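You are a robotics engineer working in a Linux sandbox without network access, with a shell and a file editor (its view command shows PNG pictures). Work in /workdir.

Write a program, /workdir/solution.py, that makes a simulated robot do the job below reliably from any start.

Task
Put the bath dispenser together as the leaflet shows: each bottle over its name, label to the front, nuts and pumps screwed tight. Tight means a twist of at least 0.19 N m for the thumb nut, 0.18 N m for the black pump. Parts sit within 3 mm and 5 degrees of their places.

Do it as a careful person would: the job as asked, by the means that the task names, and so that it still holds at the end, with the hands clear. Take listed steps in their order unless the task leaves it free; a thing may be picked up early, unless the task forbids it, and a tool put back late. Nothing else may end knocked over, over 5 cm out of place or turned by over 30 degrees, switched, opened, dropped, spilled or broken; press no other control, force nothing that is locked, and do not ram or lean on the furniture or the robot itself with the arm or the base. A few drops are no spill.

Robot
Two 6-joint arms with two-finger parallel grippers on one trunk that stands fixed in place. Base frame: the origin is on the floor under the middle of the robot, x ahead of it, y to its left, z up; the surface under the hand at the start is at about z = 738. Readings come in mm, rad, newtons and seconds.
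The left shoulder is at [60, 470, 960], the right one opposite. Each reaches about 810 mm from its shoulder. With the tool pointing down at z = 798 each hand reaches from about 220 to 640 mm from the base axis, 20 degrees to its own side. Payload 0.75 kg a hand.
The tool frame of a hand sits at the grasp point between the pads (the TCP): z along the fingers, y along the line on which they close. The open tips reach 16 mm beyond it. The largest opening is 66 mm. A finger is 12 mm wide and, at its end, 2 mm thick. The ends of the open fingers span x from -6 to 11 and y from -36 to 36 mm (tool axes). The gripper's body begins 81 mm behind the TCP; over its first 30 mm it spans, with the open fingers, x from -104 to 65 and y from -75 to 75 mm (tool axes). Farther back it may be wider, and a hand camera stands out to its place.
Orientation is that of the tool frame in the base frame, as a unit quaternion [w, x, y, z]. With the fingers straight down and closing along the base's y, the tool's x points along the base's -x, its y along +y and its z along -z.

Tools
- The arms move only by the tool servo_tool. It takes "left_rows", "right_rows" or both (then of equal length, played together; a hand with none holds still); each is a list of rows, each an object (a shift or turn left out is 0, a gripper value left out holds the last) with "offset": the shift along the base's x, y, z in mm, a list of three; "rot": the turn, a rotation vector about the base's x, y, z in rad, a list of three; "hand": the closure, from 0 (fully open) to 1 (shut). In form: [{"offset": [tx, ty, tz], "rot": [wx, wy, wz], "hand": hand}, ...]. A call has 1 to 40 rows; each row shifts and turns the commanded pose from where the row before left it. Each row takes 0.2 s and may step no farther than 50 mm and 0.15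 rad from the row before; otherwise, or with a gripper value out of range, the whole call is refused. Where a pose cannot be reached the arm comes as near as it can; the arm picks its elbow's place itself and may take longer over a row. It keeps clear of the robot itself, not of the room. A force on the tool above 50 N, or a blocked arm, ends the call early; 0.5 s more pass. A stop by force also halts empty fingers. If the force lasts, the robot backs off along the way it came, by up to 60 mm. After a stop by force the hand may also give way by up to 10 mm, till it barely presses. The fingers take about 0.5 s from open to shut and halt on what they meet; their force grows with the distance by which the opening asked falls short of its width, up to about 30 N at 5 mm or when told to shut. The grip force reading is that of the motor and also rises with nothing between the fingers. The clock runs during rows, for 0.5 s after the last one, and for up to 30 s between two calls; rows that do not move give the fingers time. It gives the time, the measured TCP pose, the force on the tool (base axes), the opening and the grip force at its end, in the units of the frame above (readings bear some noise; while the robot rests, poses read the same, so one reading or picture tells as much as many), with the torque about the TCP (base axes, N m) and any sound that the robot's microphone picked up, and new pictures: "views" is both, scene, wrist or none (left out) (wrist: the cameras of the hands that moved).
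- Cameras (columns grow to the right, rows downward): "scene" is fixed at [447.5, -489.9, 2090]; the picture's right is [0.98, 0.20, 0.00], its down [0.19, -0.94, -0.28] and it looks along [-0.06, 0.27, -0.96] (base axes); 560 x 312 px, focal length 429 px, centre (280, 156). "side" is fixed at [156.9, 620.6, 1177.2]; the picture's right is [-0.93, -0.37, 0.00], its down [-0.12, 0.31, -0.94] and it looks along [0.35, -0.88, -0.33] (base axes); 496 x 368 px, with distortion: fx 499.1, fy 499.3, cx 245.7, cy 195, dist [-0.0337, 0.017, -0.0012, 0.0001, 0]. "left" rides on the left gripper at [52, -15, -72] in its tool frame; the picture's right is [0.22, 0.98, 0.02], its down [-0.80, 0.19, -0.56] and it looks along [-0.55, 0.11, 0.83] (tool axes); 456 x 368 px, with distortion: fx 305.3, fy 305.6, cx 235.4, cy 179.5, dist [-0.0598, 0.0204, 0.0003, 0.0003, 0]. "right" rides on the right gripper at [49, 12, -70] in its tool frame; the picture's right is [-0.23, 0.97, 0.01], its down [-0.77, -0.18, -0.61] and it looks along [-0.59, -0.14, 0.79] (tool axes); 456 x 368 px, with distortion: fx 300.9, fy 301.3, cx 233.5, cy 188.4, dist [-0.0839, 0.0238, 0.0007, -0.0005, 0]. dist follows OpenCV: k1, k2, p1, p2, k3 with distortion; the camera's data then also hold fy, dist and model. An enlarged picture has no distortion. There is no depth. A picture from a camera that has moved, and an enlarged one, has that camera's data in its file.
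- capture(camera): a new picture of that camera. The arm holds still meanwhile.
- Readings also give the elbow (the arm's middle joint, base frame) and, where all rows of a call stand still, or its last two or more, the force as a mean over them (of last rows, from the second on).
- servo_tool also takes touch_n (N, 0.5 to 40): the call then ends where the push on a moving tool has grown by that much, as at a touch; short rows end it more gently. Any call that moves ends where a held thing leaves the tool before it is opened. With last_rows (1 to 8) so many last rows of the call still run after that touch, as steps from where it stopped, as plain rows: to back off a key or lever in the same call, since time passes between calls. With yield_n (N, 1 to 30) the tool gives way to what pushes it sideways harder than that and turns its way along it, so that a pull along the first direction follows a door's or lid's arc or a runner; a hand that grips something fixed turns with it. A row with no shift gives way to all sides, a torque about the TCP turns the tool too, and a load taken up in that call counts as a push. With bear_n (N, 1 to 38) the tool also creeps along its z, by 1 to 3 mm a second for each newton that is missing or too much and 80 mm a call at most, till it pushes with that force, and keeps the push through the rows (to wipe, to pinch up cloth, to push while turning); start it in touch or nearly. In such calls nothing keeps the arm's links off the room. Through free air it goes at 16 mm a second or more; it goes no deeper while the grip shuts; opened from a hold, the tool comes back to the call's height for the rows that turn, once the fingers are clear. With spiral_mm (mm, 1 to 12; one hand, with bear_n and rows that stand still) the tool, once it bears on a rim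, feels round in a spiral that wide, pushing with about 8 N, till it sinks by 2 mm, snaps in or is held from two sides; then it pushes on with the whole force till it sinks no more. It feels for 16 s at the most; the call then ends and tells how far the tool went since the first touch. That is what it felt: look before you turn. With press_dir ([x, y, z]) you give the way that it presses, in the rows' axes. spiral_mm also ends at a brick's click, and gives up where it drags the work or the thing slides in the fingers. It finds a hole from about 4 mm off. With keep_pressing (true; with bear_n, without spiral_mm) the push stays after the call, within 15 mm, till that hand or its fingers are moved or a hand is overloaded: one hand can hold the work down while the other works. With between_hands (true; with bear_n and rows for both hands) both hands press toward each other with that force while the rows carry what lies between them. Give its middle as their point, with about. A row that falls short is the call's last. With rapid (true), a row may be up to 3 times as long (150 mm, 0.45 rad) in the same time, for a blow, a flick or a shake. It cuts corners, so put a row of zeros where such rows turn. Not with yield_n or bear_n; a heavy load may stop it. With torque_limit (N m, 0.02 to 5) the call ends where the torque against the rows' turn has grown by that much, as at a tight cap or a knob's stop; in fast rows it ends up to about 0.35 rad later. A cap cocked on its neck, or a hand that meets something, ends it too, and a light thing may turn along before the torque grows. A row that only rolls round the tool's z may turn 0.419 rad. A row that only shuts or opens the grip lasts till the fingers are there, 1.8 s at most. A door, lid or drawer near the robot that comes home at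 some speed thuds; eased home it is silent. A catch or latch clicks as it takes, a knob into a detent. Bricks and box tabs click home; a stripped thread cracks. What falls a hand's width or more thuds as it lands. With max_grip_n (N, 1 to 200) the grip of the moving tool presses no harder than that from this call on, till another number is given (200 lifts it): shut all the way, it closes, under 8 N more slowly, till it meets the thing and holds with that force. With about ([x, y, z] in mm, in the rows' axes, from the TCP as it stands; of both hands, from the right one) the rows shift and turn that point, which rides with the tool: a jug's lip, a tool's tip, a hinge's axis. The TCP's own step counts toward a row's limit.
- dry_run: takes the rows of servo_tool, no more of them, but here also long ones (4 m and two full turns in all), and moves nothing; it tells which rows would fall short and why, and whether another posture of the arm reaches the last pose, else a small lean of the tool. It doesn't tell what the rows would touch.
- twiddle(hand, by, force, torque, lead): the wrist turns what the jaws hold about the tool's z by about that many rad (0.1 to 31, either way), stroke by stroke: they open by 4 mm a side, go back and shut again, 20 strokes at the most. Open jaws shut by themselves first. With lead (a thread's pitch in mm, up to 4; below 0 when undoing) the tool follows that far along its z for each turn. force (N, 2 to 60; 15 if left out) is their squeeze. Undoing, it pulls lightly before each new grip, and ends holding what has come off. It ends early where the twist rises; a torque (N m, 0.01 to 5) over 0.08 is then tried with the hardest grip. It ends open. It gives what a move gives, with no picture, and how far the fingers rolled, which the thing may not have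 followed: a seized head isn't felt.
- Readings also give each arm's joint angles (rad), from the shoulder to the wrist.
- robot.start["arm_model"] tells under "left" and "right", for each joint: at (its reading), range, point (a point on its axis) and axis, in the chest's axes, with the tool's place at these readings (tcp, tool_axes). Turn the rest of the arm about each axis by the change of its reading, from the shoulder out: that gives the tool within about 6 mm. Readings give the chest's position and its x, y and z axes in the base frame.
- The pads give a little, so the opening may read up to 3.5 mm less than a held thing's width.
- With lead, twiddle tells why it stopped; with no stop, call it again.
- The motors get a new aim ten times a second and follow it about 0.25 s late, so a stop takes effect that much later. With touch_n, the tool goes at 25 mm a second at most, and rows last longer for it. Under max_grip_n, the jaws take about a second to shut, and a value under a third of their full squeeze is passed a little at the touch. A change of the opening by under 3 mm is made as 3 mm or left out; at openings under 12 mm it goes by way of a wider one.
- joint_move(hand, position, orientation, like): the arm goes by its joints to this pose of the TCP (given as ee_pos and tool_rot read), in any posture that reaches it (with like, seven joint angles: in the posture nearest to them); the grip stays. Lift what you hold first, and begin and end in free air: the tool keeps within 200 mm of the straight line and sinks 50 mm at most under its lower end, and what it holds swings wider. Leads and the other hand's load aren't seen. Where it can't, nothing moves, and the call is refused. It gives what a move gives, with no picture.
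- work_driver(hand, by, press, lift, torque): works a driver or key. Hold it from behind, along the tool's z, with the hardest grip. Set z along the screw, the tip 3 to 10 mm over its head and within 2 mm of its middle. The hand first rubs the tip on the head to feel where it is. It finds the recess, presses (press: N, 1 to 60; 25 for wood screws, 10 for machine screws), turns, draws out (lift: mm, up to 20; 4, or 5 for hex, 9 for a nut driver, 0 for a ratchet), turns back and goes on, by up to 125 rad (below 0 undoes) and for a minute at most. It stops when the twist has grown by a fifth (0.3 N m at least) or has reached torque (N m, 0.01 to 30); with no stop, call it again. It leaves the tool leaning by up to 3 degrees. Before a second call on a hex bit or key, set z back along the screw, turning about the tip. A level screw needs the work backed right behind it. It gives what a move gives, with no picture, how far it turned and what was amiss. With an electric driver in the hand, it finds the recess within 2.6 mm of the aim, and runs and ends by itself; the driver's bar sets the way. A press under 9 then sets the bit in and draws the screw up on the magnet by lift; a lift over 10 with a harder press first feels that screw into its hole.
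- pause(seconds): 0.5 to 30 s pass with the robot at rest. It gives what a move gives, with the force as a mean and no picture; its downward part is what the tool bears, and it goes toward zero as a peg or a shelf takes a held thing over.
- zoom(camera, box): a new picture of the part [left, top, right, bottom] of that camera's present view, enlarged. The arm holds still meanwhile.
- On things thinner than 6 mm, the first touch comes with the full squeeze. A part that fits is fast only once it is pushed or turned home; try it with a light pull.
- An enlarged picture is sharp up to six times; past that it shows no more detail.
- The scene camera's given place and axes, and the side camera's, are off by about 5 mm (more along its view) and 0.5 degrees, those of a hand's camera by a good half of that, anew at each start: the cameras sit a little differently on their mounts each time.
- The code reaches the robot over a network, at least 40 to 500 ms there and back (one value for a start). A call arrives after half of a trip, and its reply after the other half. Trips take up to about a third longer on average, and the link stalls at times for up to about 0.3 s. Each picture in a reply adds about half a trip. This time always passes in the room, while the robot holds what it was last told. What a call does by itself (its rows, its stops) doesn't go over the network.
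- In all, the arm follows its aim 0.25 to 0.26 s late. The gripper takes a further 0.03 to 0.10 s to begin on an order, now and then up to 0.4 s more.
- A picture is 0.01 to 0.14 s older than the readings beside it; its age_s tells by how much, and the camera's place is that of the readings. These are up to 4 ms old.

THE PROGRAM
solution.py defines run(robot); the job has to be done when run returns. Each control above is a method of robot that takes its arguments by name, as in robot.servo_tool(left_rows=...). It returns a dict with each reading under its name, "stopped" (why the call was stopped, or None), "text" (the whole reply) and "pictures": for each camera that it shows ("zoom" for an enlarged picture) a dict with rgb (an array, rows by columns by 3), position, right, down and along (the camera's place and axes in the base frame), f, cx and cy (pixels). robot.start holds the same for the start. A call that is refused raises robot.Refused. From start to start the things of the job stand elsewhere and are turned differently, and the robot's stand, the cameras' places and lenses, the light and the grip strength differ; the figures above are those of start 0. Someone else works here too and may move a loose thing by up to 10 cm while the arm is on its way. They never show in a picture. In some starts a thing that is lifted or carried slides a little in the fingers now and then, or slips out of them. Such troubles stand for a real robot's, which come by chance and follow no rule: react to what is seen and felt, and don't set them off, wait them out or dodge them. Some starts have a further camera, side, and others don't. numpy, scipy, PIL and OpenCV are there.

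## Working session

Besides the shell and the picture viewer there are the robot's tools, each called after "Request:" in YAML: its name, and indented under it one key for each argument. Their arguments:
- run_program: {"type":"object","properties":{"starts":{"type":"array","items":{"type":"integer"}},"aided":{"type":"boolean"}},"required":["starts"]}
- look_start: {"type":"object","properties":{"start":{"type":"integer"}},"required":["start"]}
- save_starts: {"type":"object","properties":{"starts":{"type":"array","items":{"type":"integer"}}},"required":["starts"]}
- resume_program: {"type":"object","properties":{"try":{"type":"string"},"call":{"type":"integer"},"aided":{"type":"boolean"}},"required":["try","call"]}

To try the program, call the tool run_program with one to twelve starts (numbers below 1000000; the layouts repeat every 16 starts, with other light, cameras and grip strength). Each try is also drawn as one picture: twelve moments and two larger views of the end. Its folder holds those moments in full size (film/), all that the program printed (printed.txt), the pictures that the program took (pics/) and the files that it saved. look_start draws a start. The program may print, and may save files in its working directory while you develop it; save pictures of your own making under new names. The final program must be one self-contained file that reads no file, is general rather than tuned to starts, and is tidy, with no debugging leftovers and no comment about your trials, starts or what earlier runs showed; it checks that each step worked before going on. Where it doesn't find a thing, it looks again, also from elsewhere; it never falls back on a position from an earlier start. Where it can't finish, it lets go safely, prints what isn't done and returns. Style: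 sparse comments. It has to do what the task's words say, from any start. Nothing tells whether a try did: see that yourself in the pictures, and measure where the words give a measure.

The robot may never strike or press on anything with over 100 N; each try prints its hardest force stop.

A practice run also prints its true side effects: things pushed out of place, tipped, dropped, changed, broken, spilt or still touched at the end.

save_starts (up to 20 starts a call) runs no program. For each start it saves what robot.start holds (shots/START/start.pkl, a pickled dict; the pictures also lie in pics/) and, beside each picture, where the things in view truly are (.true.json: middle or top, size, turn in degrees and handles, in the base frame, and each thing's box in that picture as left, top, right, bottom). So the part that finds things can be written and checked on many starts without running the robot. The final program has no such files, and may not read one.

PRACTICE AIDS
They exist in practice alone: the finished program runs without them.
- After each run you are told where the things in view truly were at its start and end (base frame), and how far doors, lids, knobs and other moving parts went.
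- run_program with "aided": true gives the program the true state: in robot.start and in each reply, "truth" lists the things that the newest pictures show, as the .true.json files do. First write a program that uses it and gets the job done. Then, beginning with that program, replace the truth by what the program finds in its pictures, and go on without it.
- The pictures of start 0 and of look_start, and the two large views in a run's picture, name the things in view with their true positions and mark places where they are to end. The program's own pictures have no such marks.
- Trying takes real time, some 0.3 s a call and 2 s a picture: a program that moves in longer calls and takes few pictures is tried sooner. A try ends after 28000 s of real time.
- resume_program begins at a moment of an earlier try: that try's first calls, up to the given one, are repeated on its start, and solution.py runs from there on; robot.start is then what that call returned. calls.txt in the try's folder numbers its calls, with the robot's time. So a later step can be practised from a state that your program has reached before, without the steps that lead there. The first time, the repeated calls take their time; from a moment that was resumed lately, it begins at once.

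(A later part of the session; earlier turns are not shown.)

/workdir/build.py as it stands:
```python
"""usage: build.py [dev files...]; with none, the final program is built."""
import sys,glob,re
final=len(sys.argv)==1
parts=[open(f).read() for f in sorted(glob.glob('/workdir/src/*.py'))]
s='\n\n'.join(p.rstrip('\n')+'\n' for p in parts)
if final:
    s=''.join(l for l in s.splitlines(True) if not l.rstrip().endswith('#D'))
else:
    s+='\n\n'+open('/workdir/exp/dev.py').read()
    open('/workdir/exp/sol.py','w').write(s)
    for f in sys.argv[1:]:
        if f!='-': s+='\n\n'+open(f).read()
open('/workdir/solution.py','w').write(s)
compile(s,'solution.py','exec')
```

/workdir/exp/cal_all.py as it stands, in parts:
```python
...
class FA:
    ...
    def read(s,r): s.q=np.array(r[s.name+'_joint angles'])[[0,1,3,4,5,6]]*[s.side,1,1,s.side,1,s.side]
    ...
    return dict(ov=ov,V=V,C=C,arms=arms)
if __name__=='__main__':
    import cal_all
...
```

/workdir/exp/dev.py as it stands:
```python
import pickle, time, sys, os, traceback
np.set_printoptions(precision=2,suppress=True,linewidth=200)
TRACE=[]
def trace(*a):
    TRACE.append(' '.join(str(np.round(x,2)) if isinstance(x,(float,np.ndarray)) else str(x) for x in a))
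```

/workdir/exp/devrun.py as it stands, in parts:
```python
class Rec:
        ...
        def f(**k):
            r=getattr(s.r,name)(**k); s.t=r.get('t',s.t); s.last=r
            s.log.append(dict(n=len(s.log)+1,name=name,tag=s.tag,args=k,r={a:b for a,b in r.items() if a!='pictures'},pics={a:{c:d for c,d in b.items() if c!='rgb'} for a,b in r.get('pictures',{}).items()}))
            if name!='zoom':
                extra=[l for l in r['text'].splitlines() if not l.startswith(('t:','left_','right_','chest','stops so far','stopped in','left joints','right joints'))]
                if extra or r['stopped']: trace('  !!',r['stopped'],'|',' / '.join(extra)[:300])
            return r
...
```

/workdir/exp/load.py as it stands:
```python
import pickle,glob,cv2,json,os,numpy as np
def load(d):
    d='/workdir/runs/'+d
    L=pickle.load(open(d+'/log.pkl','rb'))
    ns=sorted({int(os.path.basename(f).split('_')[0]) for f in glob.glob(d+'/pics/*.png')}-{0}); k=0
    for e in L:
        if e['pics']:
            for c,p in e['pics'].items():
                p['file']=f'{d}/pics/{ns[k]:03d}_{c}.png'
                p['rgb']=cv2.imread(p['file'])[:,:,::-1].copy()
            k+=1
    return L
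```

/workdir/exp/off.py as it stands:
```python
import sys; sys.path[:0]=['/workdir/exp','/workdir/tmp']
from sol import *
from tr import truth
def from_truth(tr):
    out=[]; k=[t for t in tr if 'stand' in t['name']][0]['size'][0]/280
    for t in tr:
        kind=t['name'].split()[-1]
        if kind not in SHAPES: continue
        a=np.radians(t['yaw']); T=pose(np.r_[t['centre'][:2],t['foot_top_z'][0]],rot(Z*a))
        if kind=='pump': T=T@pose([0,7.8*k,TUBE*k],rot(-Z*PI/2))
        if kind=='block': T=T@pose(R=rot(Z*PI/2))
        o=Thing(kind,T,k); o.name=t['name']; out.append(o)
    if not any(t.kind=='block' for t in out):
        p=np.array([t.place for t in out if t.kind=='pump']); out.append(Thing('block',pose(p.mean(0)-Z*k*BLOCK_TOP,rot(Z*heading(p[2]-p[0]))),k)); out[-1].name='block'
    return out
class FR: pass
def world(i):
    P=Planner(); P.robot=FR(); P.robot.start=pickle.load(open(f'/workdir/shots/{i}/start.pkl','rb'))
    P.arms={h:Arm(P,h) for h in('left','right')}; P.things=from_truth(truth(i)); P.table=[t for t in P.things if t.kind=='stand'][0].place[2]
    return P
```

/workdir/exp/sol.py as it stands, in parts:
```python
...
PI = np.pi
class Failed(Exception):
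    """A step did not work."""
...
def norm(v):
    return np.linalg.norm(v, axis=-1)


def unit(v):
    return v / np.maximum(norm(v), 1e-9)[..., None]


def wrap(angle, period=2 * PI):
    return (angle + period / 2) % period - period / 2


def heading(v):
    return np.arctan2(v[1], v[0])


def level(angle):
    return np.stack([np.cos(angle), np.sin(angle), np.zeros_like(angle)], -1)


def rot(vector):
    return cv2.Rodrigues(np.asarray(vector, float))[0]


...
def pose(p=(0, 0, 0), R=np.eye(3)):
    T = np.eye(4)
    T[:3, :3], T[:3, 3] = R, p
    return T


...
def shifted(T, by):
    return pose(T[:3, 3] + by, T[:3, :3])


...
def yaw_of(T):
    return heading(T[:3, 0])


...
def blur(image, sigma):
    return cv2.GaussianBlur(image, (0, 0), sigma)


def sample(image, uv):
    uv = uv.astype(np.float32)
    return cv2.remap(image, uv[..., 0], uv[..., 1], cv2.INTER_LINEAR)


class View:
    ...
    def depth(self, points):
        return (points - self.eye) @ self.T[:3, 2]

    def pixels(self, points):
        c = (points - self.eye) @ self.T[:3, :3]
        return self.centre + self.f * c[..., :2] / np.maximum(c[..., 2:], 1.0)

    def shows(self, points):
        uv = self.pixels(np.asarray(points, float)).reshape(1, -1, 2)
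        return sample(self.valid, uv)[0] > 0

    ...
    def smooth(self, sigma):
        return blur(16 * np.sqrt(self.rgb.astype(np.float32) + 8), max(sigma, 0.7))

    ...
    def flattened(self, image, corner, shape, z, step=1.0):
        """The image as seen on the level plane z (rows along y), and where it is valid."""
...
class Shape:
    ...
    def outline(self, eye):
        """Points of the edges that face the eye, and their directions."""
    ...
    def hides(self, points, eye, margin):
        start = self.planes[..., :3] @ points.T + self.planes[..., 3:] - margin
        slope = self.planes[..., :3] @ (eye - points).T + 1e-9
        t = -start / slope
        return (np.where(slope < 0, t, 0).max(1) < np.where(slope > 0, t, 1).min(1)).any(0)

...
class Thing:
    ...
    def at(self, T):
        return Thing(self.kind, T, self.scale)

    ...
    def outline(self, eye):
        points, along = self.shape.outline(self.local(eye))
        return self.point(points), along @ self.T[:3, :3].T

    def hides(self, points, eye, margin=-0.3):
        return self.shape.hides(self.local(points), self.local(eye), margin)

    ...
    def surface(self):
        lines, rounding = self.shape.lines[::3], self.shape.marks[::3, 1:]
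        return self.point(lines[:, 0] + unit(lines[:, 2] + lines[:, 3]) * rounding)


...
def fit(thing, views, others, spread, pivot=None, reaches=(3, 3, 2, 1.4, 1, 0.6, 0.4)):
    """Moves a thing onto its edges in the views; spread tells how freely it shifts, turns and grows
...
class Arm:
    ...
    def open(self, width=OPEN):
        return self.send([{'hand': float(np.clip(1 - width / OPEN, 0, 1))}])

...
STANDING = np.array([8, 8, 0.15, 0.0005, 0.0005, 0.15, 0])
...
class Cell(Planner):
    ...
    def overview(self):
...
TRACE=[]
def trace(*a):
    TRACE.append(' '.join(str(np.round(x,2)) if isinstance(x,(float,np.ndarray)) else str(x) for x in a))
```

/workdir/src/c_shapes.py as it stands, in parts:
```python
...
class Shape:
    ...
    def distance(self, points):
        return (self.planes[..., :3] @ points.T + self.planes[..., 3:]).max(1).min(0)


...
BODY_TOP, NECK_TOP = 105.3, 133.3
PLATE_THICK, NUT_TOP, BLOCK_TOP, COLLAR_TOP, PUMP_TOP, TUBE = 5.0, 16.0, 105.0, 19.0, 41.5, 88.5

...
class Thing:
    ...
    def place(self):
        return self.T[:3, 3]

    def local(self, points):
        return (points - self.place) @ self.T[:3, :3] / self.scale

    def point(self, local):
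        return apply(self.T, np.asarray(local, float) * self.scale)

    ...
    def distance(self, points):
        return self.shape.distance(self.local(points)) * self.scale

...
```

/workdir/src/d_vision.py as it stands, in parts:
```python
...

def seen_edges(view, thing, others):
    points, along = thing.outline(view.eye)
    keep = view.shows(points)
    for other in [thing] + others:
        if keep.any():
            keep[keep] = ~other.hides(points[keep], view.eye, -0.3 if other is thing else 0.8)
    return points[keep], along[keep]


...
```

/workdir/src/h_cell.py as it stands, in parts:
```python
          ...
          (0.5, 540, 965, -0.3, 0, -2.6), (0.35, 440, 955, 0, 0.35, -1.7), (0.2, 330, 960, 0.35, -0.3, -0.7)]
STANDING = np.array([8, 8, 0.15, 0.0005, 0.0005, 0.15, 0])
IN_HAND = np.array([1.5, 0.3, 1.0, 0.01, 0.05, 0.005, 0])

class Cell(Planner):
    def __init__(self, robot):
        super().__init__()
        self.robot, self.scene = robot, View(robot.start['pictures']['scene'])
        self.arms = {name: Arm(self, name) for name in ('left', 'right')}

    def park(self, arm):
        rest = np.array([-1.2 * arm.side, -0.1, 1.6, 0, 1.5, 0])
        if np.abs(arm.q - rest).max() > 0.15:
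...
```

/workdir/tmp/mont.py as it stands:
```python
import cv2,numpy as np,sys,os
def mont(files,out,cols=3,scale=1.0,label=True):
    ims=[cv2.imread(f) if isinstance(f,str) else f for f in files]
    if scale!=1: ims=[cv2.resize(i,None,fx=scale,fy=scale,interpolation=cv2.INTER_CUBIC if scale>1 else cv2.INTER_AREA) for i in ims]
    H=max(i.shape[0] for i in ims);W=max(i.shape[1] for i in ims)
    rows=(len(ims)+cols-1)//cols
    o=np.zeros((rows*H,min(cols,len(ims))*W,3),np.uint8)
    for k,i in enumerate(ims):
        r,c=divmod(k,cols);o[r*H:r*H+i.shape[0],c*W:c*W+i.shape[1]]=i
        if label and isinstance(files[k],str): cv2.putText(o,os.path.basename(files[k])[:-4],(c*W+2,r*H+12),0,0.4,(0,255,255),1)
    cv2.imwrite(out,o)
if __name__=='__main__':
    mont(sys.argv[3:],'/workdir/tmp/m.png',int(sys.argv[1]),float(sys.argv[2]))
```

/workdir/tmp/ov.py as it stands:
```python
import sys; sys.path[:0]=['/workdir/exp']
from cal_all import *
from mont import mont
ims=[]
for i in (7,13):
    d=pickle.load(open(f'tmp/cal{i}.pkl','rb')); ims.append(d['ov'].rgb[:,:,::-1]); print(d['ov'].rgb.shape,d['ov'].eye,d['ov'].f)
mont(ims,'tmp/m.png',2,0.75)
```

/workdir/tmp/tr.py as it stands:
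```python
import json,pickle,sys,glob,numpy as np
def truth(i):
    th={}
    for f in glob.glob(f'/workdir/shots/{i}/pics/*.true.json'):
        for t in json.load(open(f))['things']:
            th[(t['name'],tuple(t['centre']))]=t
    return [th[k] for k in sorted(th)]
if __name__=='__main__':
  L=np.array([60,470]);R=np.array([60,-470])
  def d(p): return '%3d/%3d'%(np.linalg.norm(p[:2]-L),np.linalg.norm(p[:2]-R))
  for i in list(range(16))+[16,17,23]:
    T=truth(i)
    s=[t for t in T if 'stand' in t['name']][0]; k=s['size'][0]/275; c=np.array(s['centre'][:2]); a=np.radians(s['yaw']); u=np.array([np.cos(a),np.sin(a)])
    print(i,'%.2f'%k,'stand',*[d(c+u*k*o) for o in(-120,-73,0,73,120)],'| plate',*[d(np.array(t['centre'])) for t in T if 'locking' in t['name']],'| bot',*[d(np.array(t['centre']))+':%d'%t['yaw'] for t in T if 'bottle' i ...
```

View /workdir/tmp/m.png

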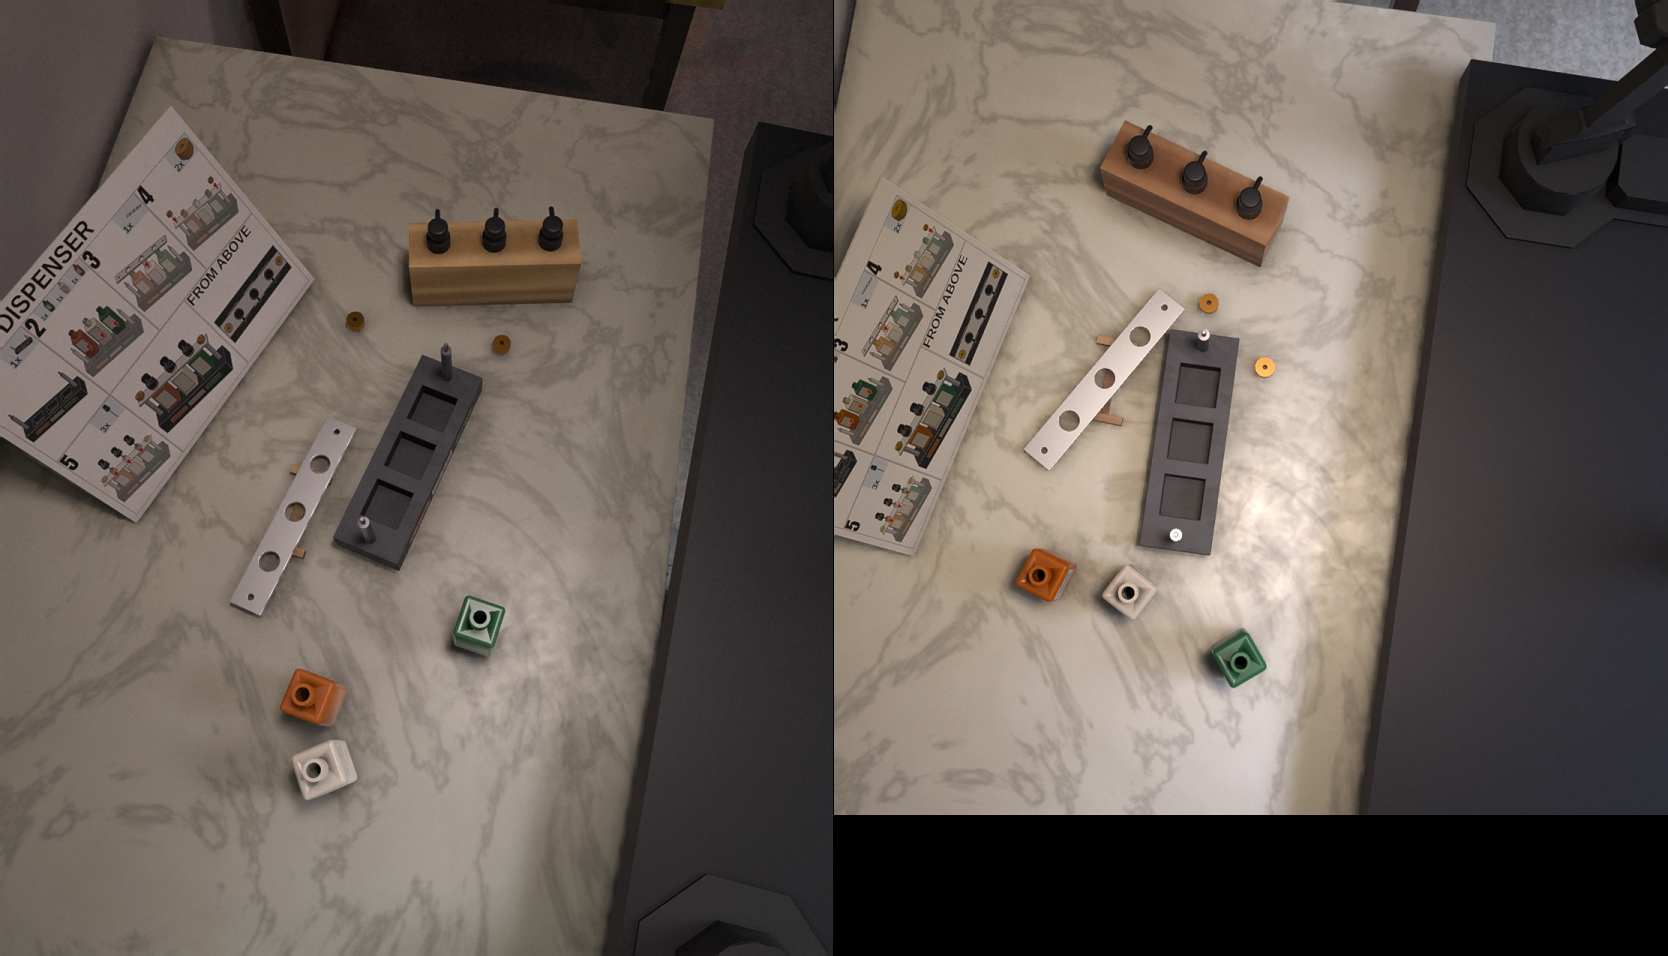

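```bash
cd /workdir
cat > src/e_find.py <<'E'
# ---------------------------------------------------------------- finding things in the overview

class Finder:
    """Slides the outline of a thing, as seen from above, over the edges of the overview."""
    CELL, DIRECTIONS, RIM = 2, 12, 84
    CORNER, CELLS = np.array([220, -590]), np.array([270, 560])

    def __init__(self, view):
        self.view, self.image, self.maps = view, view.smooth(0.7), {}

    def edges(self, z):
        if z not in self.maps:
            size = self.CELLS + 2 * self.RIM
            flat, valid = self.view.flattened(self.image, self.CORNER - self.RIM * self.CELL, size * self.CELL, z)
            gx, gy = cv2.Sobel(flat, -1, 1, 0, scale=1 / 8), cv2.Sobel(flat, -1, 0, 1, scale=1 / 8)
            doubled = np.dstack([(gx * gx - gy * gy).sum(2), 2 * (gx * gy).sum(2)])
            doubled *= (cv2.erode(valid.astype(np.uint8), np.ones((7, 7))) / (norm(doubled) + 25))[..., None]
            doubled = (blur(doubled, 1.3) - 0.7 * blur(doubled, 5))[::self.CELL, ::self.CELL]
            self.maps[z] = [doubled @ level(2 * PI * i / self.DIRECTIONS)[:2].astype(np.float32)
                            for i in range(self.DIRECTIONS)]
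        return self.maps[z]

    def scores(self, thing):
        eye = thing.place + 3000 * Z
        points, along = thing.outline(eye)
        use = np.flatnonzero(~thing.hides(points, eye) & (np.abs(along[:, 2]) < 0.5))
        use = use[::len(use) // 110 + 1]
        cells = (points[use, :2] / self.CELL).round().astype(int) + self.RIM
        ways = ((heading(along[use].T) / PI + 0.5) * self.DIRECTIONS).round().astype(int) % self.DIRECTIONS
        total = np.zeros(self.CELLS[::-1], np.float32)
        for (i, j), way, z in zip(cells, ways, 4 * (points[use, 2] / 4).round()):
            total += self.edges(z)[way][j:j + self.CELLS[1], i:i + self.CELLS[0]]
        return total / len(use)

    def search(self, variants, count, allowed=None):
        """The best places for any of the variants (things at x = y = 0), as pairs of score and thing."""
        best, which = np.full(self.CELLS[::-1], -1, np.float32), np.zeros(self.CELLS[::-1], int)
        for n, variant in enumerate(variants):
            scores = self.scores(variant)
            which[scores > best] = n
            best = np.maximum(best, scores)
        peaks = np.argwhere(best == cv2.dilate(best, np.ones((11, 11))))
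        found = []
        for j, i in sorted(peaks, key=lambda peak: -best[tuple(peak)]):
            variant = variants[which[j, i]]
            thing = variant.at(shifted(variant.T, np.r_[self.CORNER + self.CELL * np.array([i, j]), 0]))
            if allowed is None or allowed(thing):
                found.append((float(best[j, i]), thing))
            if len(found) == count:
                break
        return found


YAWS = dict(stand=(180, 1.5), plate=(180, 1.5), block=(180, 2), bottle=(90, 6), nut=(1, 1), pump=(360, 8))


def standing(kind, z, scale):
    return [Thing(kind, pose(Z * z, rot(Z * yaw)), scale) for yaw in np.radians(np.arange(0, *YAWS[kind]))]
E
python3 build.py -
cat > tmp/det.py <<'E'
import sys; sys.path[:0]=['/workdir/exp']
from cal_all import *
from off import from_truth
for i in map(int,sys.argv[1:]):
    d=pickle.load(open(f'tmp/cal{i}.pkl','rb')); F=Finder(d['ov']); z=d['C'].table; G=from_truth(truth(i)); t0=time.time(); out=[]
    for kind,dz,n in (('stand',0,1),('block',0,1),('plate',12,1),('bottle',0,3),('nut',0,2),('pump',105,3)):
        V=sum([standing(kind,z,s) for s in (.91,.94,.97,1,1.03,1.06,1.09)],[]) if kind=='stand' else standing(kind,z+dz*k,k)
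        R=F.search(V,n+4)
        if kind=='stand': S=R[0][1]; fit(S,[d['ov']],[],STANDING+np.eye(7)[6]*.02); k=S.scale
        ok=[min(norm((t.place-g.place)[:2]) for g in G if g.kind==kind) for s,t in R]
        out.append('%s %s|%.2f'%(kind,','.join('%.2f'%s for (s,t),e in zip(R,ok) if e<12),max([s for (s,t),e in zip(R,ok) if e>=12])))
    print(i,*out,'k %.3f %.3f %.0fs'%(k,G[0].scale,time.time()-t0),flush=True)
E
(python3 tmp/det.py 0 1 2 3 4 5 6 7 > tmp/o1.txt &  python3 tmp/det.py 8 9 10 11 12 13 14 15 > tmp/o2.txt; wait); cat tmp/o1.txt tmp/o2.txt
```

```text
0 stand 0.38|0.24 block 0.43|0.31 plate 0.43|0.29 bottle 0.43,0.41,0.40|0.26 nut 0.51,0.50|0.42 pump 0.45,0.44,0.42|0.31 k 0.979 0.982 6s
1 stand 0.38|0.25 block 0.42|0.32 plate 0.50|0.28 bottle 0.44,0.41,0.38|0.27 nut 0.49,0.46|0.39 pump 0.31,0.31,0.29|0.28 k 1.022 1.025 6s
2 stand 0.40|0.26 block 0.40|0.28 plate 0.47|0.33 bottle 0.47,0.47,0.43|0.26 nut 0.48,0.41|0.43 pump 0.36,0.36,0.34|0.26 k 0.996 0.996 6s
3 stand 0.41|0.25 block 0.41|0.32 plate 0.31|0.22 bottle 0.46,0.41,0.37|0.27 nut 0.53,0.52|0.35 pump 0.36,0.33,0.32|0.29 k 0.970 0.971 5s
4 stand 0.35|0.23 block 0.39|0.31 plate 0.35|0.22 bottle 0.47,0.42,0.39|0.26 nut 0.53,0.52|0.40 pump 0.41,0.41,0.37|0.28 k 1.020 1.025 5s
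5 stand 0.39|0.25 block 0.38|0.32 plate 0.30|0.19 bottle 0.47,0.39,0.37|0.27 nut 0.53,0.49|0.38 pump 0.34,0.33,0.32|0.26 k 0.946 0.950 6s
6 stand 0.34|0.23 block 0.34|0.31 plate 0.37|0.26 bottle 0.46,0.40,0.38|0.29 nut 0.60,0.55|0.39 pump 0.44,0.38,0.33|0.31 k 0.950 0.950 6s
7 stand 0.40|0.24 block 0.35|0.27 plate 0.43|0.27 bottle 0.44,0.44,0.38|0.26 nut 0.46,0.45|0.43 pump 0.34,0.34,0.33,0.26|0.28 k 0.976 0.979 5s
8 stand 0.45|0.26 block 0.43|0.35 plate 0.51|0.32 bottle 0.50,0.46,0.42|0.28 nut 0.51,0.49|0.42 pump 0.44,0.43,0.38|0.26 k 1.033 1.036 6s
9 stand 0.44|0.27 block 0.33|0.32 plate 0.51|0.33 bottle 0.41,0.40,0.39|0.28 nut 0.52,0.52|0.43 pump 0.35,0.33,0.33|0.29 k 1.066 1.068 6s
10 stand 0.41|0.26 block 0.40|0.33 plate 0.40|0.25 bottle 0.45,0.41,0.40|0.27 nut 0.56,0.51|0.35 pump 0.36,0.36,0.34|0.27 k 1.052 1.054 5s
11 stand 0.35|0.26 block 0.40|0.31 plate 0.50|0.32 bottle 0.48,0.45,0.45|0.25 nut 0.50,0.45|0.43 pump 0.32,0.32,0.30|0.30 k 0.988 0.989 5s
12 stand 0.37|0.24 block 0.37|0.33 plate 0.30|0.21 bottle 0.47,0.45,0.42|0.26 nut 0.55,0.40|0.39 pump 0.49,0.44,0.42|0.30 k 0.930 0.932 5s
13 stand 0.39|0.23 block 0.36|0.34 plate 0.44|0.31 bottle 0.45,0.43,0.39|0.28 nut 0.54,0.52|0.37 pump 0.35,0.32,0.31|0.30 k 1.023 1.021 6s
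14 stand 0.44|0.25 block 0.41|0.30 plate 0.32|0.24 bottle 0.46,0.44,0.42|0.28 nut 0.52,0.47|0.36 pump 0.35,0.34,0.33|0.27 k 0.938 0.939 6s
15 stand 0.36|0.23 block |0.35 plate 0.33|0.21 bottle 0.48,0.42,0.38|0.28 nut 0.56,0.55|0.36 pump 0.36,0.33,0.32|0.31 k 0.921 0.925 5s
```

```bash
cd /workdir && cat > tmp/det.py <<'E'
import sys; sys.path[:0]=['/workdir/exp']
from cal_all import *
from off import from_truth
def near(t,V,n=5):
    p=t.surface(); return sorted(V,key=lambda v:-v.shows(p).mean()/norm(v.eye-t.place))[:n]
for i in map(int,sys.argv[1:]):
    d=pickle.load(open(f'tmp/cal{i}.pkl','rb')); ov=d['ov']; F=Finder(ov); z=d['C'].table; G=from_truth(truth(i)); t0=time.time(); out=[]; known=[]
    for kind,dz,n in (('stand',0,1),('bottle',0,3),('block',0,1),('plate',12,1),('nut',0,2),('pump',105,3)):
        V=sum([standing(kind,z,s) for s in (.91,.94,.97,1,1.03,1.06,1.09)],[]) if kind=='stand' else standing(kind,z+dz*k,k)
        R=F.search(V,n+4); Q=[]
        for s,t in R:
            sp=STANDING+np.eye(7)[6]*.02*(kind=='stand')+np.eye(7)[2]*(kind=='plate')
            a=fit(t,[ov],known,sp,reaches=(3,2,1.4,1))[0]; b=fit(t.at(t.T),near(t,d['V']),known,sp*.1,reaches=(2,1.4,1,1))[0]; Q.append((s,a,b,min(norm((t.place-g.place)[:2]) for g in G if g.kind==kind)))
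        if kind=='stand': k=R[0][1].scale
        Q=np.array(Q); ok=Q[:,3]<12; known+=[t for (s,t),o in zip(R,ok) if o]; Q[:,3]=Q[:,:3].sum(1); f=lambda v:' '.join('%d'%(100*x) for x in v)
        out.append('%s %s|%s'%(kind[:2],f(Q[ok][:n].min(0)) if ok.any() else [R[0][1].place],f(Q[~ok].max(0))))
    print(i,*out,'%.0fs'%(time.time()-t0),flush=True)
E
(python3 tmp/det.py 0 1 2 3 4 5 6 7 > tmp/o1.txt &  python3 tmp/det.py 8 9 10 11 12 13 14 15 > tmp/o2.txt; wait); cat tmp/o1.txt tmp/o2.txt
```

```text
0 st 38 82 65 186|24 48 45 118 bo 40 41 49 135|25 39 19 83 bl 43 66 59 169|31 57 46 135 pl 43 86 60 190|29 62 47 137 nu 50 53 49 153|42 0 0 42 pu 41 52 40 139|31 33 21 79 9s
1 st 37 61 68 167|25 43 43 110 bo 37 49 43 138|27 34 21 81 bl 41 81 55 178|31 56 43 127 pl 49 87 47 184|28 66 46 135 nu 45 56 54 161|38 38 42 117 pu 29 71 47 150|27 30 16 72 9s
2 st 39 73 61 175|26 41 39 106 bo 43 44 27 122|26 38 18 80 bl 39 73 54 167|27 53 36 117 pl 47 92 42 182|32 65 31 126 nu 40 45 50 145|42 0 12 53 pu 34 58 39 132|26 32 20 70 8s
3 st 40 77 55 173|25 49 41 114 bo 36 52 29 134|26 34 19 75 bl 41 78 37 157|31 44 15 89 pl 30 53 34 119|21 33 14 69 nu 52 50 27 131|35 65 18 109 pu 31 72 31 137|29 23 18 70 9s
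4 st 35 74 55 164|22 45 34 98 bo 39 45 38 130|25 32 17 72 bl 38 52 43 134|30 55 32 116 pl 34 53 37 125|21 40 39 98 nu 51 33 29 114|39 0 11 50 pu 36 41 37 115|27 23 14 64 9s
5 st 38 79 63 182|25 48 36 110 bo 37 50 38 131|26 29 18 73 bl 38 77 52 168|32 53 37 122 pl 30 48 54 133|18 38 40 98 nu 49 56 34 140|37 0 14 49 pu 32 66 37 140|26 24 18 66 9s
6 st 33 78 72 185|22 49 43 113 bo 37 44 32 124|29 52 19 99 bl 33 53 57 144|30 44 22 92 pl 37 62 46 146|26 47 36 110 nu 54 34 46 141|39 0 0 39 pu 32 54 55 153|30 32 15 76 9s
7 st 39 74 59 173|24 45 39 108 bo 38 50 40 135|26 34 20 78 bl 34 67 50 152|27 50 32 110 pl 42 60 48 152|26 46 43 115 nu 44 46 34 127|43 0 17 53 pu 32 66 34 135|27 24 17 66 8s
8 st 45 71 60 177|26 40 42 107 bo 42 41 41 132|28 41 21 84 bl 43 66 39 149|35 49 27 104 pl 50 92 59 202|31 75 52 156 nu 49 55 34 139|42 0 0 42 pu 38 50 34 129|25 25 20 72 9s
9 st 43 79 50 174|26 45 35 105 bo 39 49 37 129|28 55 18 98 bl 33 53 27 114|31 42 18 88 pl 50 95 29 176|32 67 26 125 nu 51 47 26 126|43 39 41 115 pu 33 52 24 111|28 33 16 78 10s
10 st 40 77 47 166|26 48 37 107 bo 39 42 33 120|26 37 19 82 bl 40 66 45 152|32 48 15 95 pl 39 62 26 128|24 48 35 109 nu 50 34 20 110|35 0 9 43 pu 34 56 36 130|27 26 13 62 9s
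11 st 34 75 52 163|25 48 39 111 bo 44 53 37 139|25 53 23 99 bl 39 77 49 166|30 57 41 128 pl 49 93 34 177|31 62 39 132 nu 44 50 28 131|43 0 15 49 pu 29 71 46 151|30 33 17 77 9s
12 st 37 77 69 184|24 51 40 112 bo 42 42 39 134|26 45 16 85 bl 36 68 52 157|33 51 18 99 pl 30 60 47 138|20 47 40 103 nu 40 39 40 135|38 0 7 43 pu 41 51 27 127|30 28 21 72 9s
13 st 38 71 65 175|23 46 41 111 bo 38 38 44 129|27 44 20 92 bl 36 68 59 164|34 51 20 100 pl 43 75 52 172|30 54 43 122 nu 51 37 39 128|37 38 35 112 pu 30 51 41 126|29 27 17 73 9s
14 st 44 79 65 189|25 47 41 114 bo 42 49 42 142|27 37 17 82 bl 40 70 56 167|29 54 43 124 pl 31 48 47 127|23 28 14 65 nu 46 50 41 151|35 0 12 46 pu 33 61 44 143|27 22 23 73 9s
15 st 35 72 46 154|23 47 36 105 bo 38 36 31 116|27 32 17 76 bl [array([461.1 , -18.63, 737.94])]|34 55 19 108 pl 32 52 28 114|20 41 35 94 nu 55 28 15 99|36 38 8 80 pu 31 53 18 105|30 29 15 65 8s
```

```bash
cd /workdir && sed -i 's/(7,13)/(15,9)/; s/0.75/0.6/' tmp/ov.py && python3 tmp/ov.py && python3 -c "
import sys; sys.path[:0]=['/workdir/tmp']
from tr import truth
for i in range(16): print(i,[(t['centre'],t['size'],t['yaw']) for t in truth(i) if 'leaf' in t['name']],[(t['centre'],t['size'],t['yaw']) for t in truth(i) if 'block' in t['name'] and i in (15,9)])"
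```

```text
(1136, 1664, 3) [  70.87 -212.08 2322.5 ] 1659.1
(1059, 1663, 3) [ 546.38  -41.42 2219.98] 1462.5
0 [] []
1 [([749.0, -93.0, 863.0], [388.0, 178.0, 245.0], -100.0)] []
2 [] []
3 [] []
4 [] []
5 [] []
6 [] []
7 [] []
8 [] []
9 [] []
10 [] []
11 [] []
12 [] []
13 [] []
14 [] []
15 [] []
```

View /workdir/tmp/m.png

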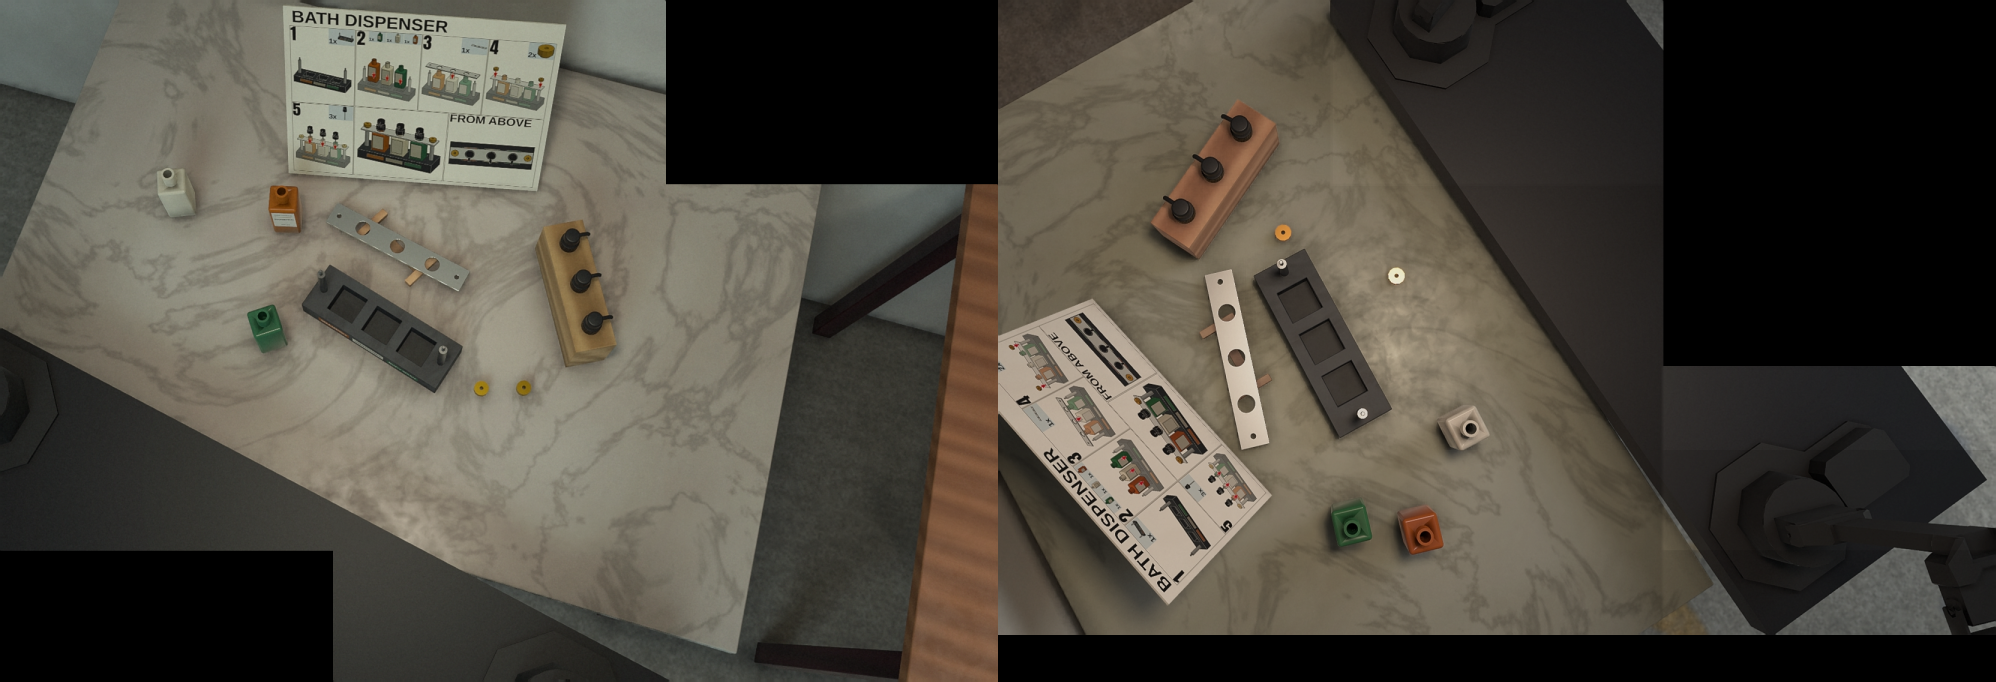

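```bash
cd /workdir && cat >> src/e_find.py <<'E'


def nearest_views(thing, views, count=5):
    points = thing.surface()
    return sorted(views, key=lambda view: -view.shows(points).mean() / norm(view.eye - thing.place))[:count]


def overlaps(thing, others):
    return any(np.mean(a.distance(np.r_[b.surface(), b.core()]) < -4) > 0.04
               for other in others for a, b in ((thing, other), (other, thing)))


def candidates(finder, variants, count, others, views, spread, allowed=lambda thing: True):
    """Things fitted to the overview, each with a rating, the best first."""
    rated = []
    for score, thing in finder.search(variants, count, lambda t: allowed(t) and not overlaps(t, others)):
        shares = [fit(thing, [finder.view], others, spread, reaches=(3, 2, 1.4, 1))[0]]
        if views:
            shares.append(fit(thing.at(thing.T), nearest_views(thing, views), others, spread / 10, reaches=(2, 1.4, 1))[0])
        rated.append((score + 2 * np.mean(shares), thing))
    return sorted(rated, key=lambda pair: -pair[0])


def find_all(overview, views, table):
    """The stand, the pump block and all parts."""
    finder, things = Finder(overview), []

    def take(count, variants, spread=STANDING, **options):
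        wanted = len(things) + count
        for rating, thing in candidates(finder, variants, count + 5, things, views, spread, **options):
            trace('candidate', thing.kind, rating, thing.place)  #D
            if len(things) < wanted and rating > 0.85 and not overlaps(thing, things):
                things.append(thing)
        if len(things) < wanted:
            raise Failed(f'a {variants[0].kind} was not found')

    take(1, sum([standing('stand', table, k) for k in np.arange(0.88, 1.13, 0.03)], []), STANDING + GROWING)
    stand = things[0]
    fit(stand, [overview] + nearest_views(stand, views, 10), [], STANDING + GROWING, reaches=(2, 1.4, 1, 1))
    k = stand.scale
    take(3, standing('bottle', table, k))
    take(1, standing('plate', table + REST_TOP, k), STANDING + RISING)
    take(1, standing('block', table, k))
    block = things[-1]
    take(3, standing('pump', table + BLOCK_TOP * k, k), allowed=lambda t: np.all(np.abs(block.local(t.place)[:2]) < (95, 12)))
    take(2, standing('nut', table, k))
    return things
E
python3 - <<'E'
s=open('src/h_cell.py').read()
a=s.index('STANDING ='); b=s.index('class Cell')
c=s[a:b]; s=s[:a].rstrip('\n')+'\n\n\n'+s[b:]; open('src/h_cell.py','w').write(s)
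s=open('src/d_vision.py').read()
s=s.replace("def seen_edges(",c.rstrip('\n')+"\nRISING, GROWING = np.eye(7)[2] * 3, np.eye(7)[6] * 0.02\n\n\ndef seen_edges(",1); open('src/d_vision.py','w').write(s)
s=open('src/c_shapes.py').read()
s+='''
    def core(self):
        points = self.surface()
        return (points + points.mean(0)) / 2
'''
open('src/c_shapes.py','w').write(s)
E
python3 build.py -
cat > tmp/det.py <<'E'
import sys; sys.path[:0]=['/workdir/exp']
from cal_all import *
from off import from_truth
for i in map(int,sys.argv[1:]):
    d=pickle.load(open(f'tmp/cal{i}.pkl','rb')); G=from_truth(truth(i)); t0=time.time(); TRACE.clear()
    try: T=find_all(d['ov'],d['V'],d['C'].table)
    except Failed as e: print(i,e); continue
    out=[]
    for t in T:
        g=min([g for g in G if g.kind==t.kind],key=lambda g:norm(g.place-t.place)); per=dict(stand=PI,block=PI,plate=PI,bottle=PI/2,nut=1e-6,pump=2*PI)[t.kind]
        dy=wrap(yaw_of(t.T)-yaw_of(g.T),per); out.append('%s %.0f/%.0f'%(t.kind[:2],norm((g.place-t.place)[:2]),np.degrees(dy))); t.name=g.name; t.T=pose(t.place,rot(Z*(yaw_of(g.T)+dy)))
    pickle.dump([(t.kind,t.T,t.scale,t.name) for t in T],open(f'tmp/things{i}.pkl','wb'))
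    print(i,*out,'plate z %.1f'%(T[4].place[2]-d['C'].table),'%.0fs'%(time.time()-t0),flush=True)
E
sed -i 's/^PLATE_THICK, NUT_TOP/REST_TOP = 12.0\nPLATE_THICK, NUT_TOP/' src/c_shapes.py; python3 build.py -
(python3 tmp/det.py 0 1 2 3 4 5 6 7 > tmp/o1.txt &  python3 tmp/det.py 8 9 10 11 12 13 14 15 > tmp/o2.txt; wait); cat tmp/o1.txt tmp/o2.txt
cat > tmp/lab.py <<'E'
import sys; sys.path[:0]=['/workdir/exp']
from cal_all import *
def things(i):
    out=[]
    for k,T,s,n in pickle.load(open(f'/workdir/tmp/things{i}.pkl','rb')): out.append(Thing(k,T,s)); out[-1].name=n
    return out
def patch(t,xs,y,zs,V,T):
    g=np.stack(np.meshgrid(xs,[y],zs,indexing='ij'),-1)[:,0].transpose(1,0,2); p=t.point(g); best=(0,np.zeros(g.shape,np.uint8))
    for v in V:
        q=p[::4,::4].reshape(-1,3); c=unit(v.eye-q.mean(0))@-t.T[:3,1]
        if c<0.1: continue
        ok=v.shows(q)
        for o in T:
            if o.name!=t.name: ok&=~o.hides(q,v.eye,2)
        w=ok.mean()**3*c*v.f/v.depth(q.mean(0))
        if w>best[0]: best=w,sample(v.rgb,v.pixels(p))
    return best
if __name__=='__main__':
    rows=[]
    for i in range(16):
        d=pickle.load(open(f'tmp/cal{i}.pkl','rb')); T=things(i); V=[d['ov']]+d['V']; ims=[]
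        for b in sorted([t for t in T if t.kind=='bottle'],key=lambda t:t.name):
            for f in range(4):
                t=b.at(b.T@pose(R=rot(Z*f*PI/2))); t.name=b.name; w,im=patch(t,np.arange(-25,25.),-25,np.arange(105,15,-1.),V,T); im=np.pad(im,((0,3),(0,2+4*(f==3)),(0,0))); cv2.putText(im,'%.2f'%w,(2,87),0,.35,(255,255,0)); ims.append(im)
        w,im=patch(T[0],np.arange(-115,115.),-45,np.arange(60,-33,-1.),V,T); cv2.putText(im,'%d %.2f'%(i,w),(2,87),0,.35,(255,255,0)); rows.append(np.hstack(ims+[im]))
    cv2.imwrite('tmp/m.png',np.hstack([np.vstack(rows[:8]),np.vstack(rows[8:])])[:,:,::-1])
E
python3 tmp/lab.py
```

```text
0 a pump was not found
1 a pump was not found
2 a pump was not found
3 a pump was not found
4 a pump was not found
5 a pump was not found
6 a pump was not found
7 a pump was not found
8 a pump was not found
9 a pump was not found
10 a pump was not found
11 a pump was not found
12 a pump was not found
13 a pump was not found
14 a pump was not found
15 a pump was not foundTraceback (most recent call last):
  File "/workdir/tmp/lab.py", line 21, in <module>
    d=pickle.load(open(f'tmp/cal{i}.pkl','rb')); T=things(i); V=[d['ov']]+d['V']; ims=[]
                                                   ~~~~~~^^^
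  File "/workdir/tmp/lab.py", line 5, in things
    for k,T,s,n in pickle.load(open(f'/workdir/tmp/things{i}.pkl','rb')): out.append(Thing(k,T,s)); out[-1].name=n
                               ~~~~^^^^^^^^^^^^^^^^^^^^^^^^^^^^^^^^^^^^
FileNotFoundError: [Errno 2] No such file or directory: '/workdir/tmp/things0.pkl'
```

View /workdir/tmp/m.png

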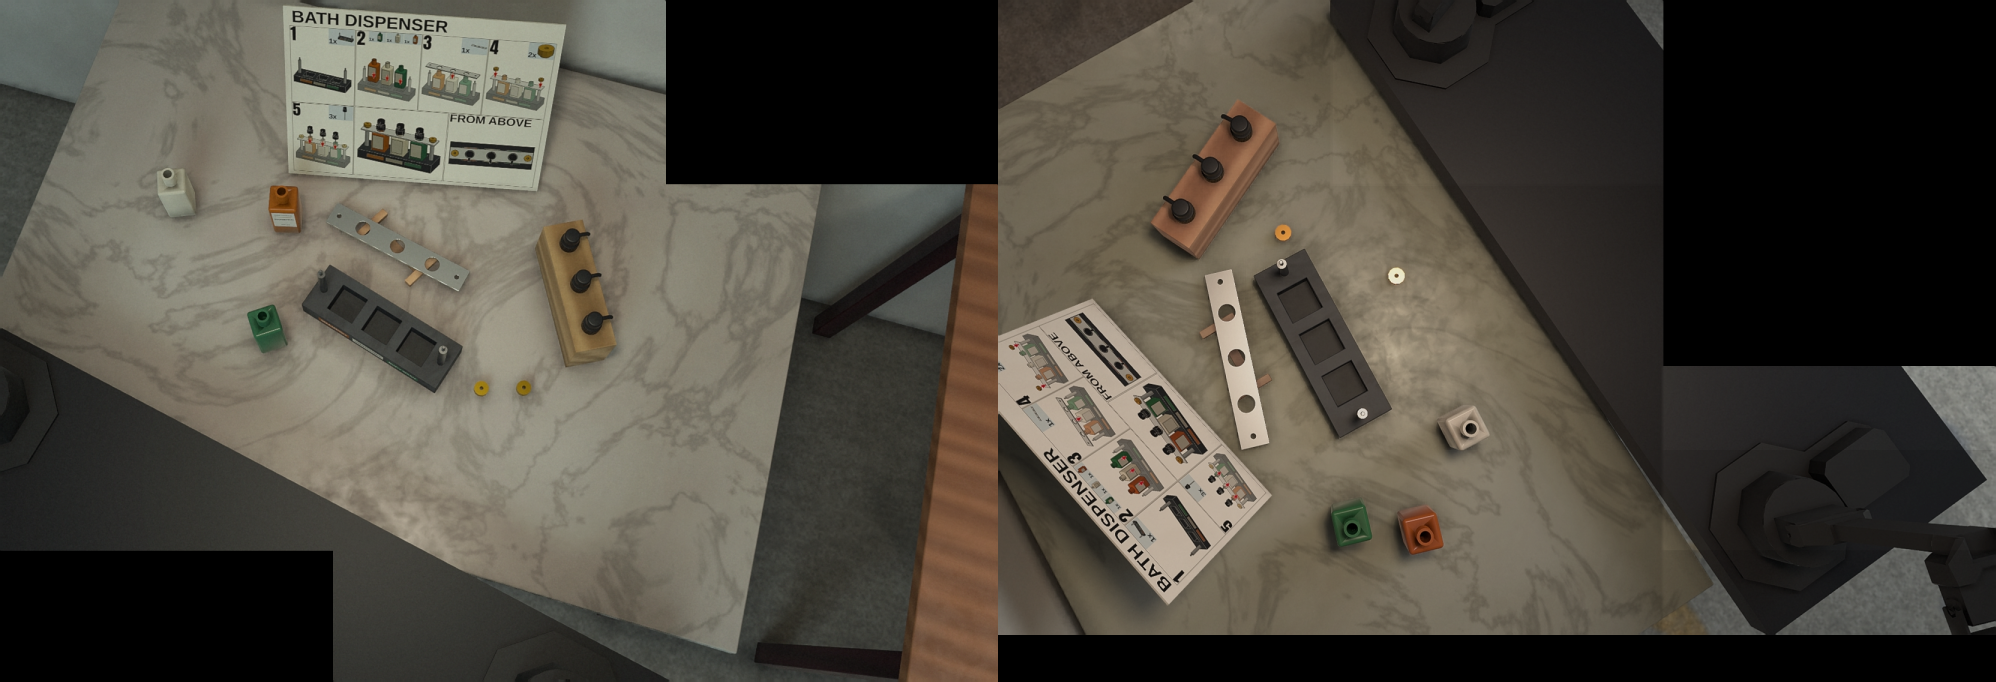

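```bash
cd /workdir && python3 - <<'E'
s=open('src/c_shapes.py').read()
s=s.replace('''        points = self.surface()
        return (points + points.mean(0)) / 2
''','''        """Points on and in the thing, leaving out a pump's tube."""
        points = self.surface()
        points = points[self.local(points)[:, 2] > -1]
        return np.r_[points, (points + points.mean(0)) / 2]
''')
open('src/c_shapes.py','w').write(s)
s=open('src/e_find.py').read()
s=s.replace("np.r_[b.surface(), b.core()]","b.core()")
open('src/e_find.py','w').write(s)
E
python3 build.py -; (python3 tmp/det.py 0 1 2 3 4 5 6 7 > tmp/o1.txt &  python3 tmp/det.py 8 9 10 11 12 13 14 15 > tmp/o2.txt; wait); cat tmp/o1.txt tmp/o2.txt; rm tmp/m.png; python3 tmp/lab.py
```

```text
0 st 3/0 bo 3/0 bo 3/1 bo 3/2 pl 3/-1 bl 3/-0 pu 2/-0 pu 3/0 pu 2/-0 nu 2/-0 nu 3/-0 plate z 7.8 11s
1 st 3/-0 bo 3/1 bo 5/1 bo 5/3 pl 3/1 bl 3/0 pu 3/0 pu 4/1 pu 2/-0 nu 3/-0 nu 2/0 plate z 8.7 13s
2 st 4/-0 bo 3/-1 bo 2/-1 bo 2/1 pl 5/-0 bl 6/-1 pu 5/-2 pu 6/-1 pu 5/-2 nu 4/0 nu 4/0 plate z 9.7 11s
3 st 2/-1 bo 1/0 bo 5/-1 bo 6/0 pl 5/-0 bl 6/-1 pu 6/-1 pu 6/-0 pu 5/-1 nu 3/0 nu 2/-0 plate z 10.3 11s
4 st 1/0 bo 1/1 bo 1/-5 bo 1/1 pl 1/-0 bl 1/0 pu 1/-0 pu 2/-0 pu 1/1 nu 1/-0 nu 1/-0 plate z 11.6 11s
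5 st 4/1 bo 6/0 bo 6/-0 bo 6/-2 pl 5/0 bl 4/1 pu 3/1 pu 3/2 pu 4/0 nu 3/0 nu 5/0 plate z 10.6 11s
6 st 5/-0 bo 5/-0 bo 4/-5 bo 5/0 pl 6/-0 bl 6/0 pu 6/1 pu 6/1 pu 7/1 nu 5/0 nu 6/-0 plate z 10.8 12s
7 st 5/-0 bo 3/-1 bo 4/0 bo 4/-0 pl 5/-1 bl 6/-1 pu 6/-1 pu 6/-1 pu 6/-0 nu 5/0 nu 6/0 plate z 10.6 11s
8 st 7/0 bo 7/-0 bo 6/2 bo 6/2 pl 7/0 bl 8/-0 pu 7/-1 pu 7/-0 pu 7/-1 nu 7/0 nu 7/0 plate z 11.6 12s
9 st 4/1 bo 4/1 bo 3/1 bo 4/1 pl 4/0 bl 4/0 pu 4/-1 pu 4/-1 pu 3/-0 nu 3/0 nu 3/0 plate z 10.3 13s
10 st 3/0 bo 3/1 bo 3/1 bo 3/2 pl 3/0 bl 2/0 pu 2/0 pu 2/0 pu 2/1 nu 3/-0 nu 2/0 plate z 11.9 12s
11 st 3/-0 bo 2/-0 bo 2/0 bo 2/-2 pl 3/-0 bl 3/-1 pu 2/-1 pu 4/0 pu 3/-1 nu 3/0 nu 202/0 plate z 9.2 12s
12 st 3/0 bo 3/-0 bo 3/1 bo 2/1 pl 4/0 bl 5/0 pu 5/1 pu 5/1 pu 5/0 nu 4/-0 nu 4/0 plate z 11.6 11s
13 st 5/-0 bo 4/-0 bo 5/-1 bo 6/0 pl 6/-1 bl 7/-0 pu 6/1 pu 7/1 pu 7/1 nu 4/-0 nu 6/0 plate z 9.5 11s
14 st 5/-0 bo 6/-0 bo 6/1 bo 7/0 pl 5/0 bl 4/0 pu 4/1 pu 5/1 pu 4/1 nu 5/0 nu 5/-0 plate z 11.2 12s
15 st 4/1 bo 2/1 bo 3/-3 bo 3/1 pl 3/1 bl 5/1 pu 6/0 pu 5/1 pu 6/1 nu 4/-0 nu 4/-0 plate z 12.8 11s
```

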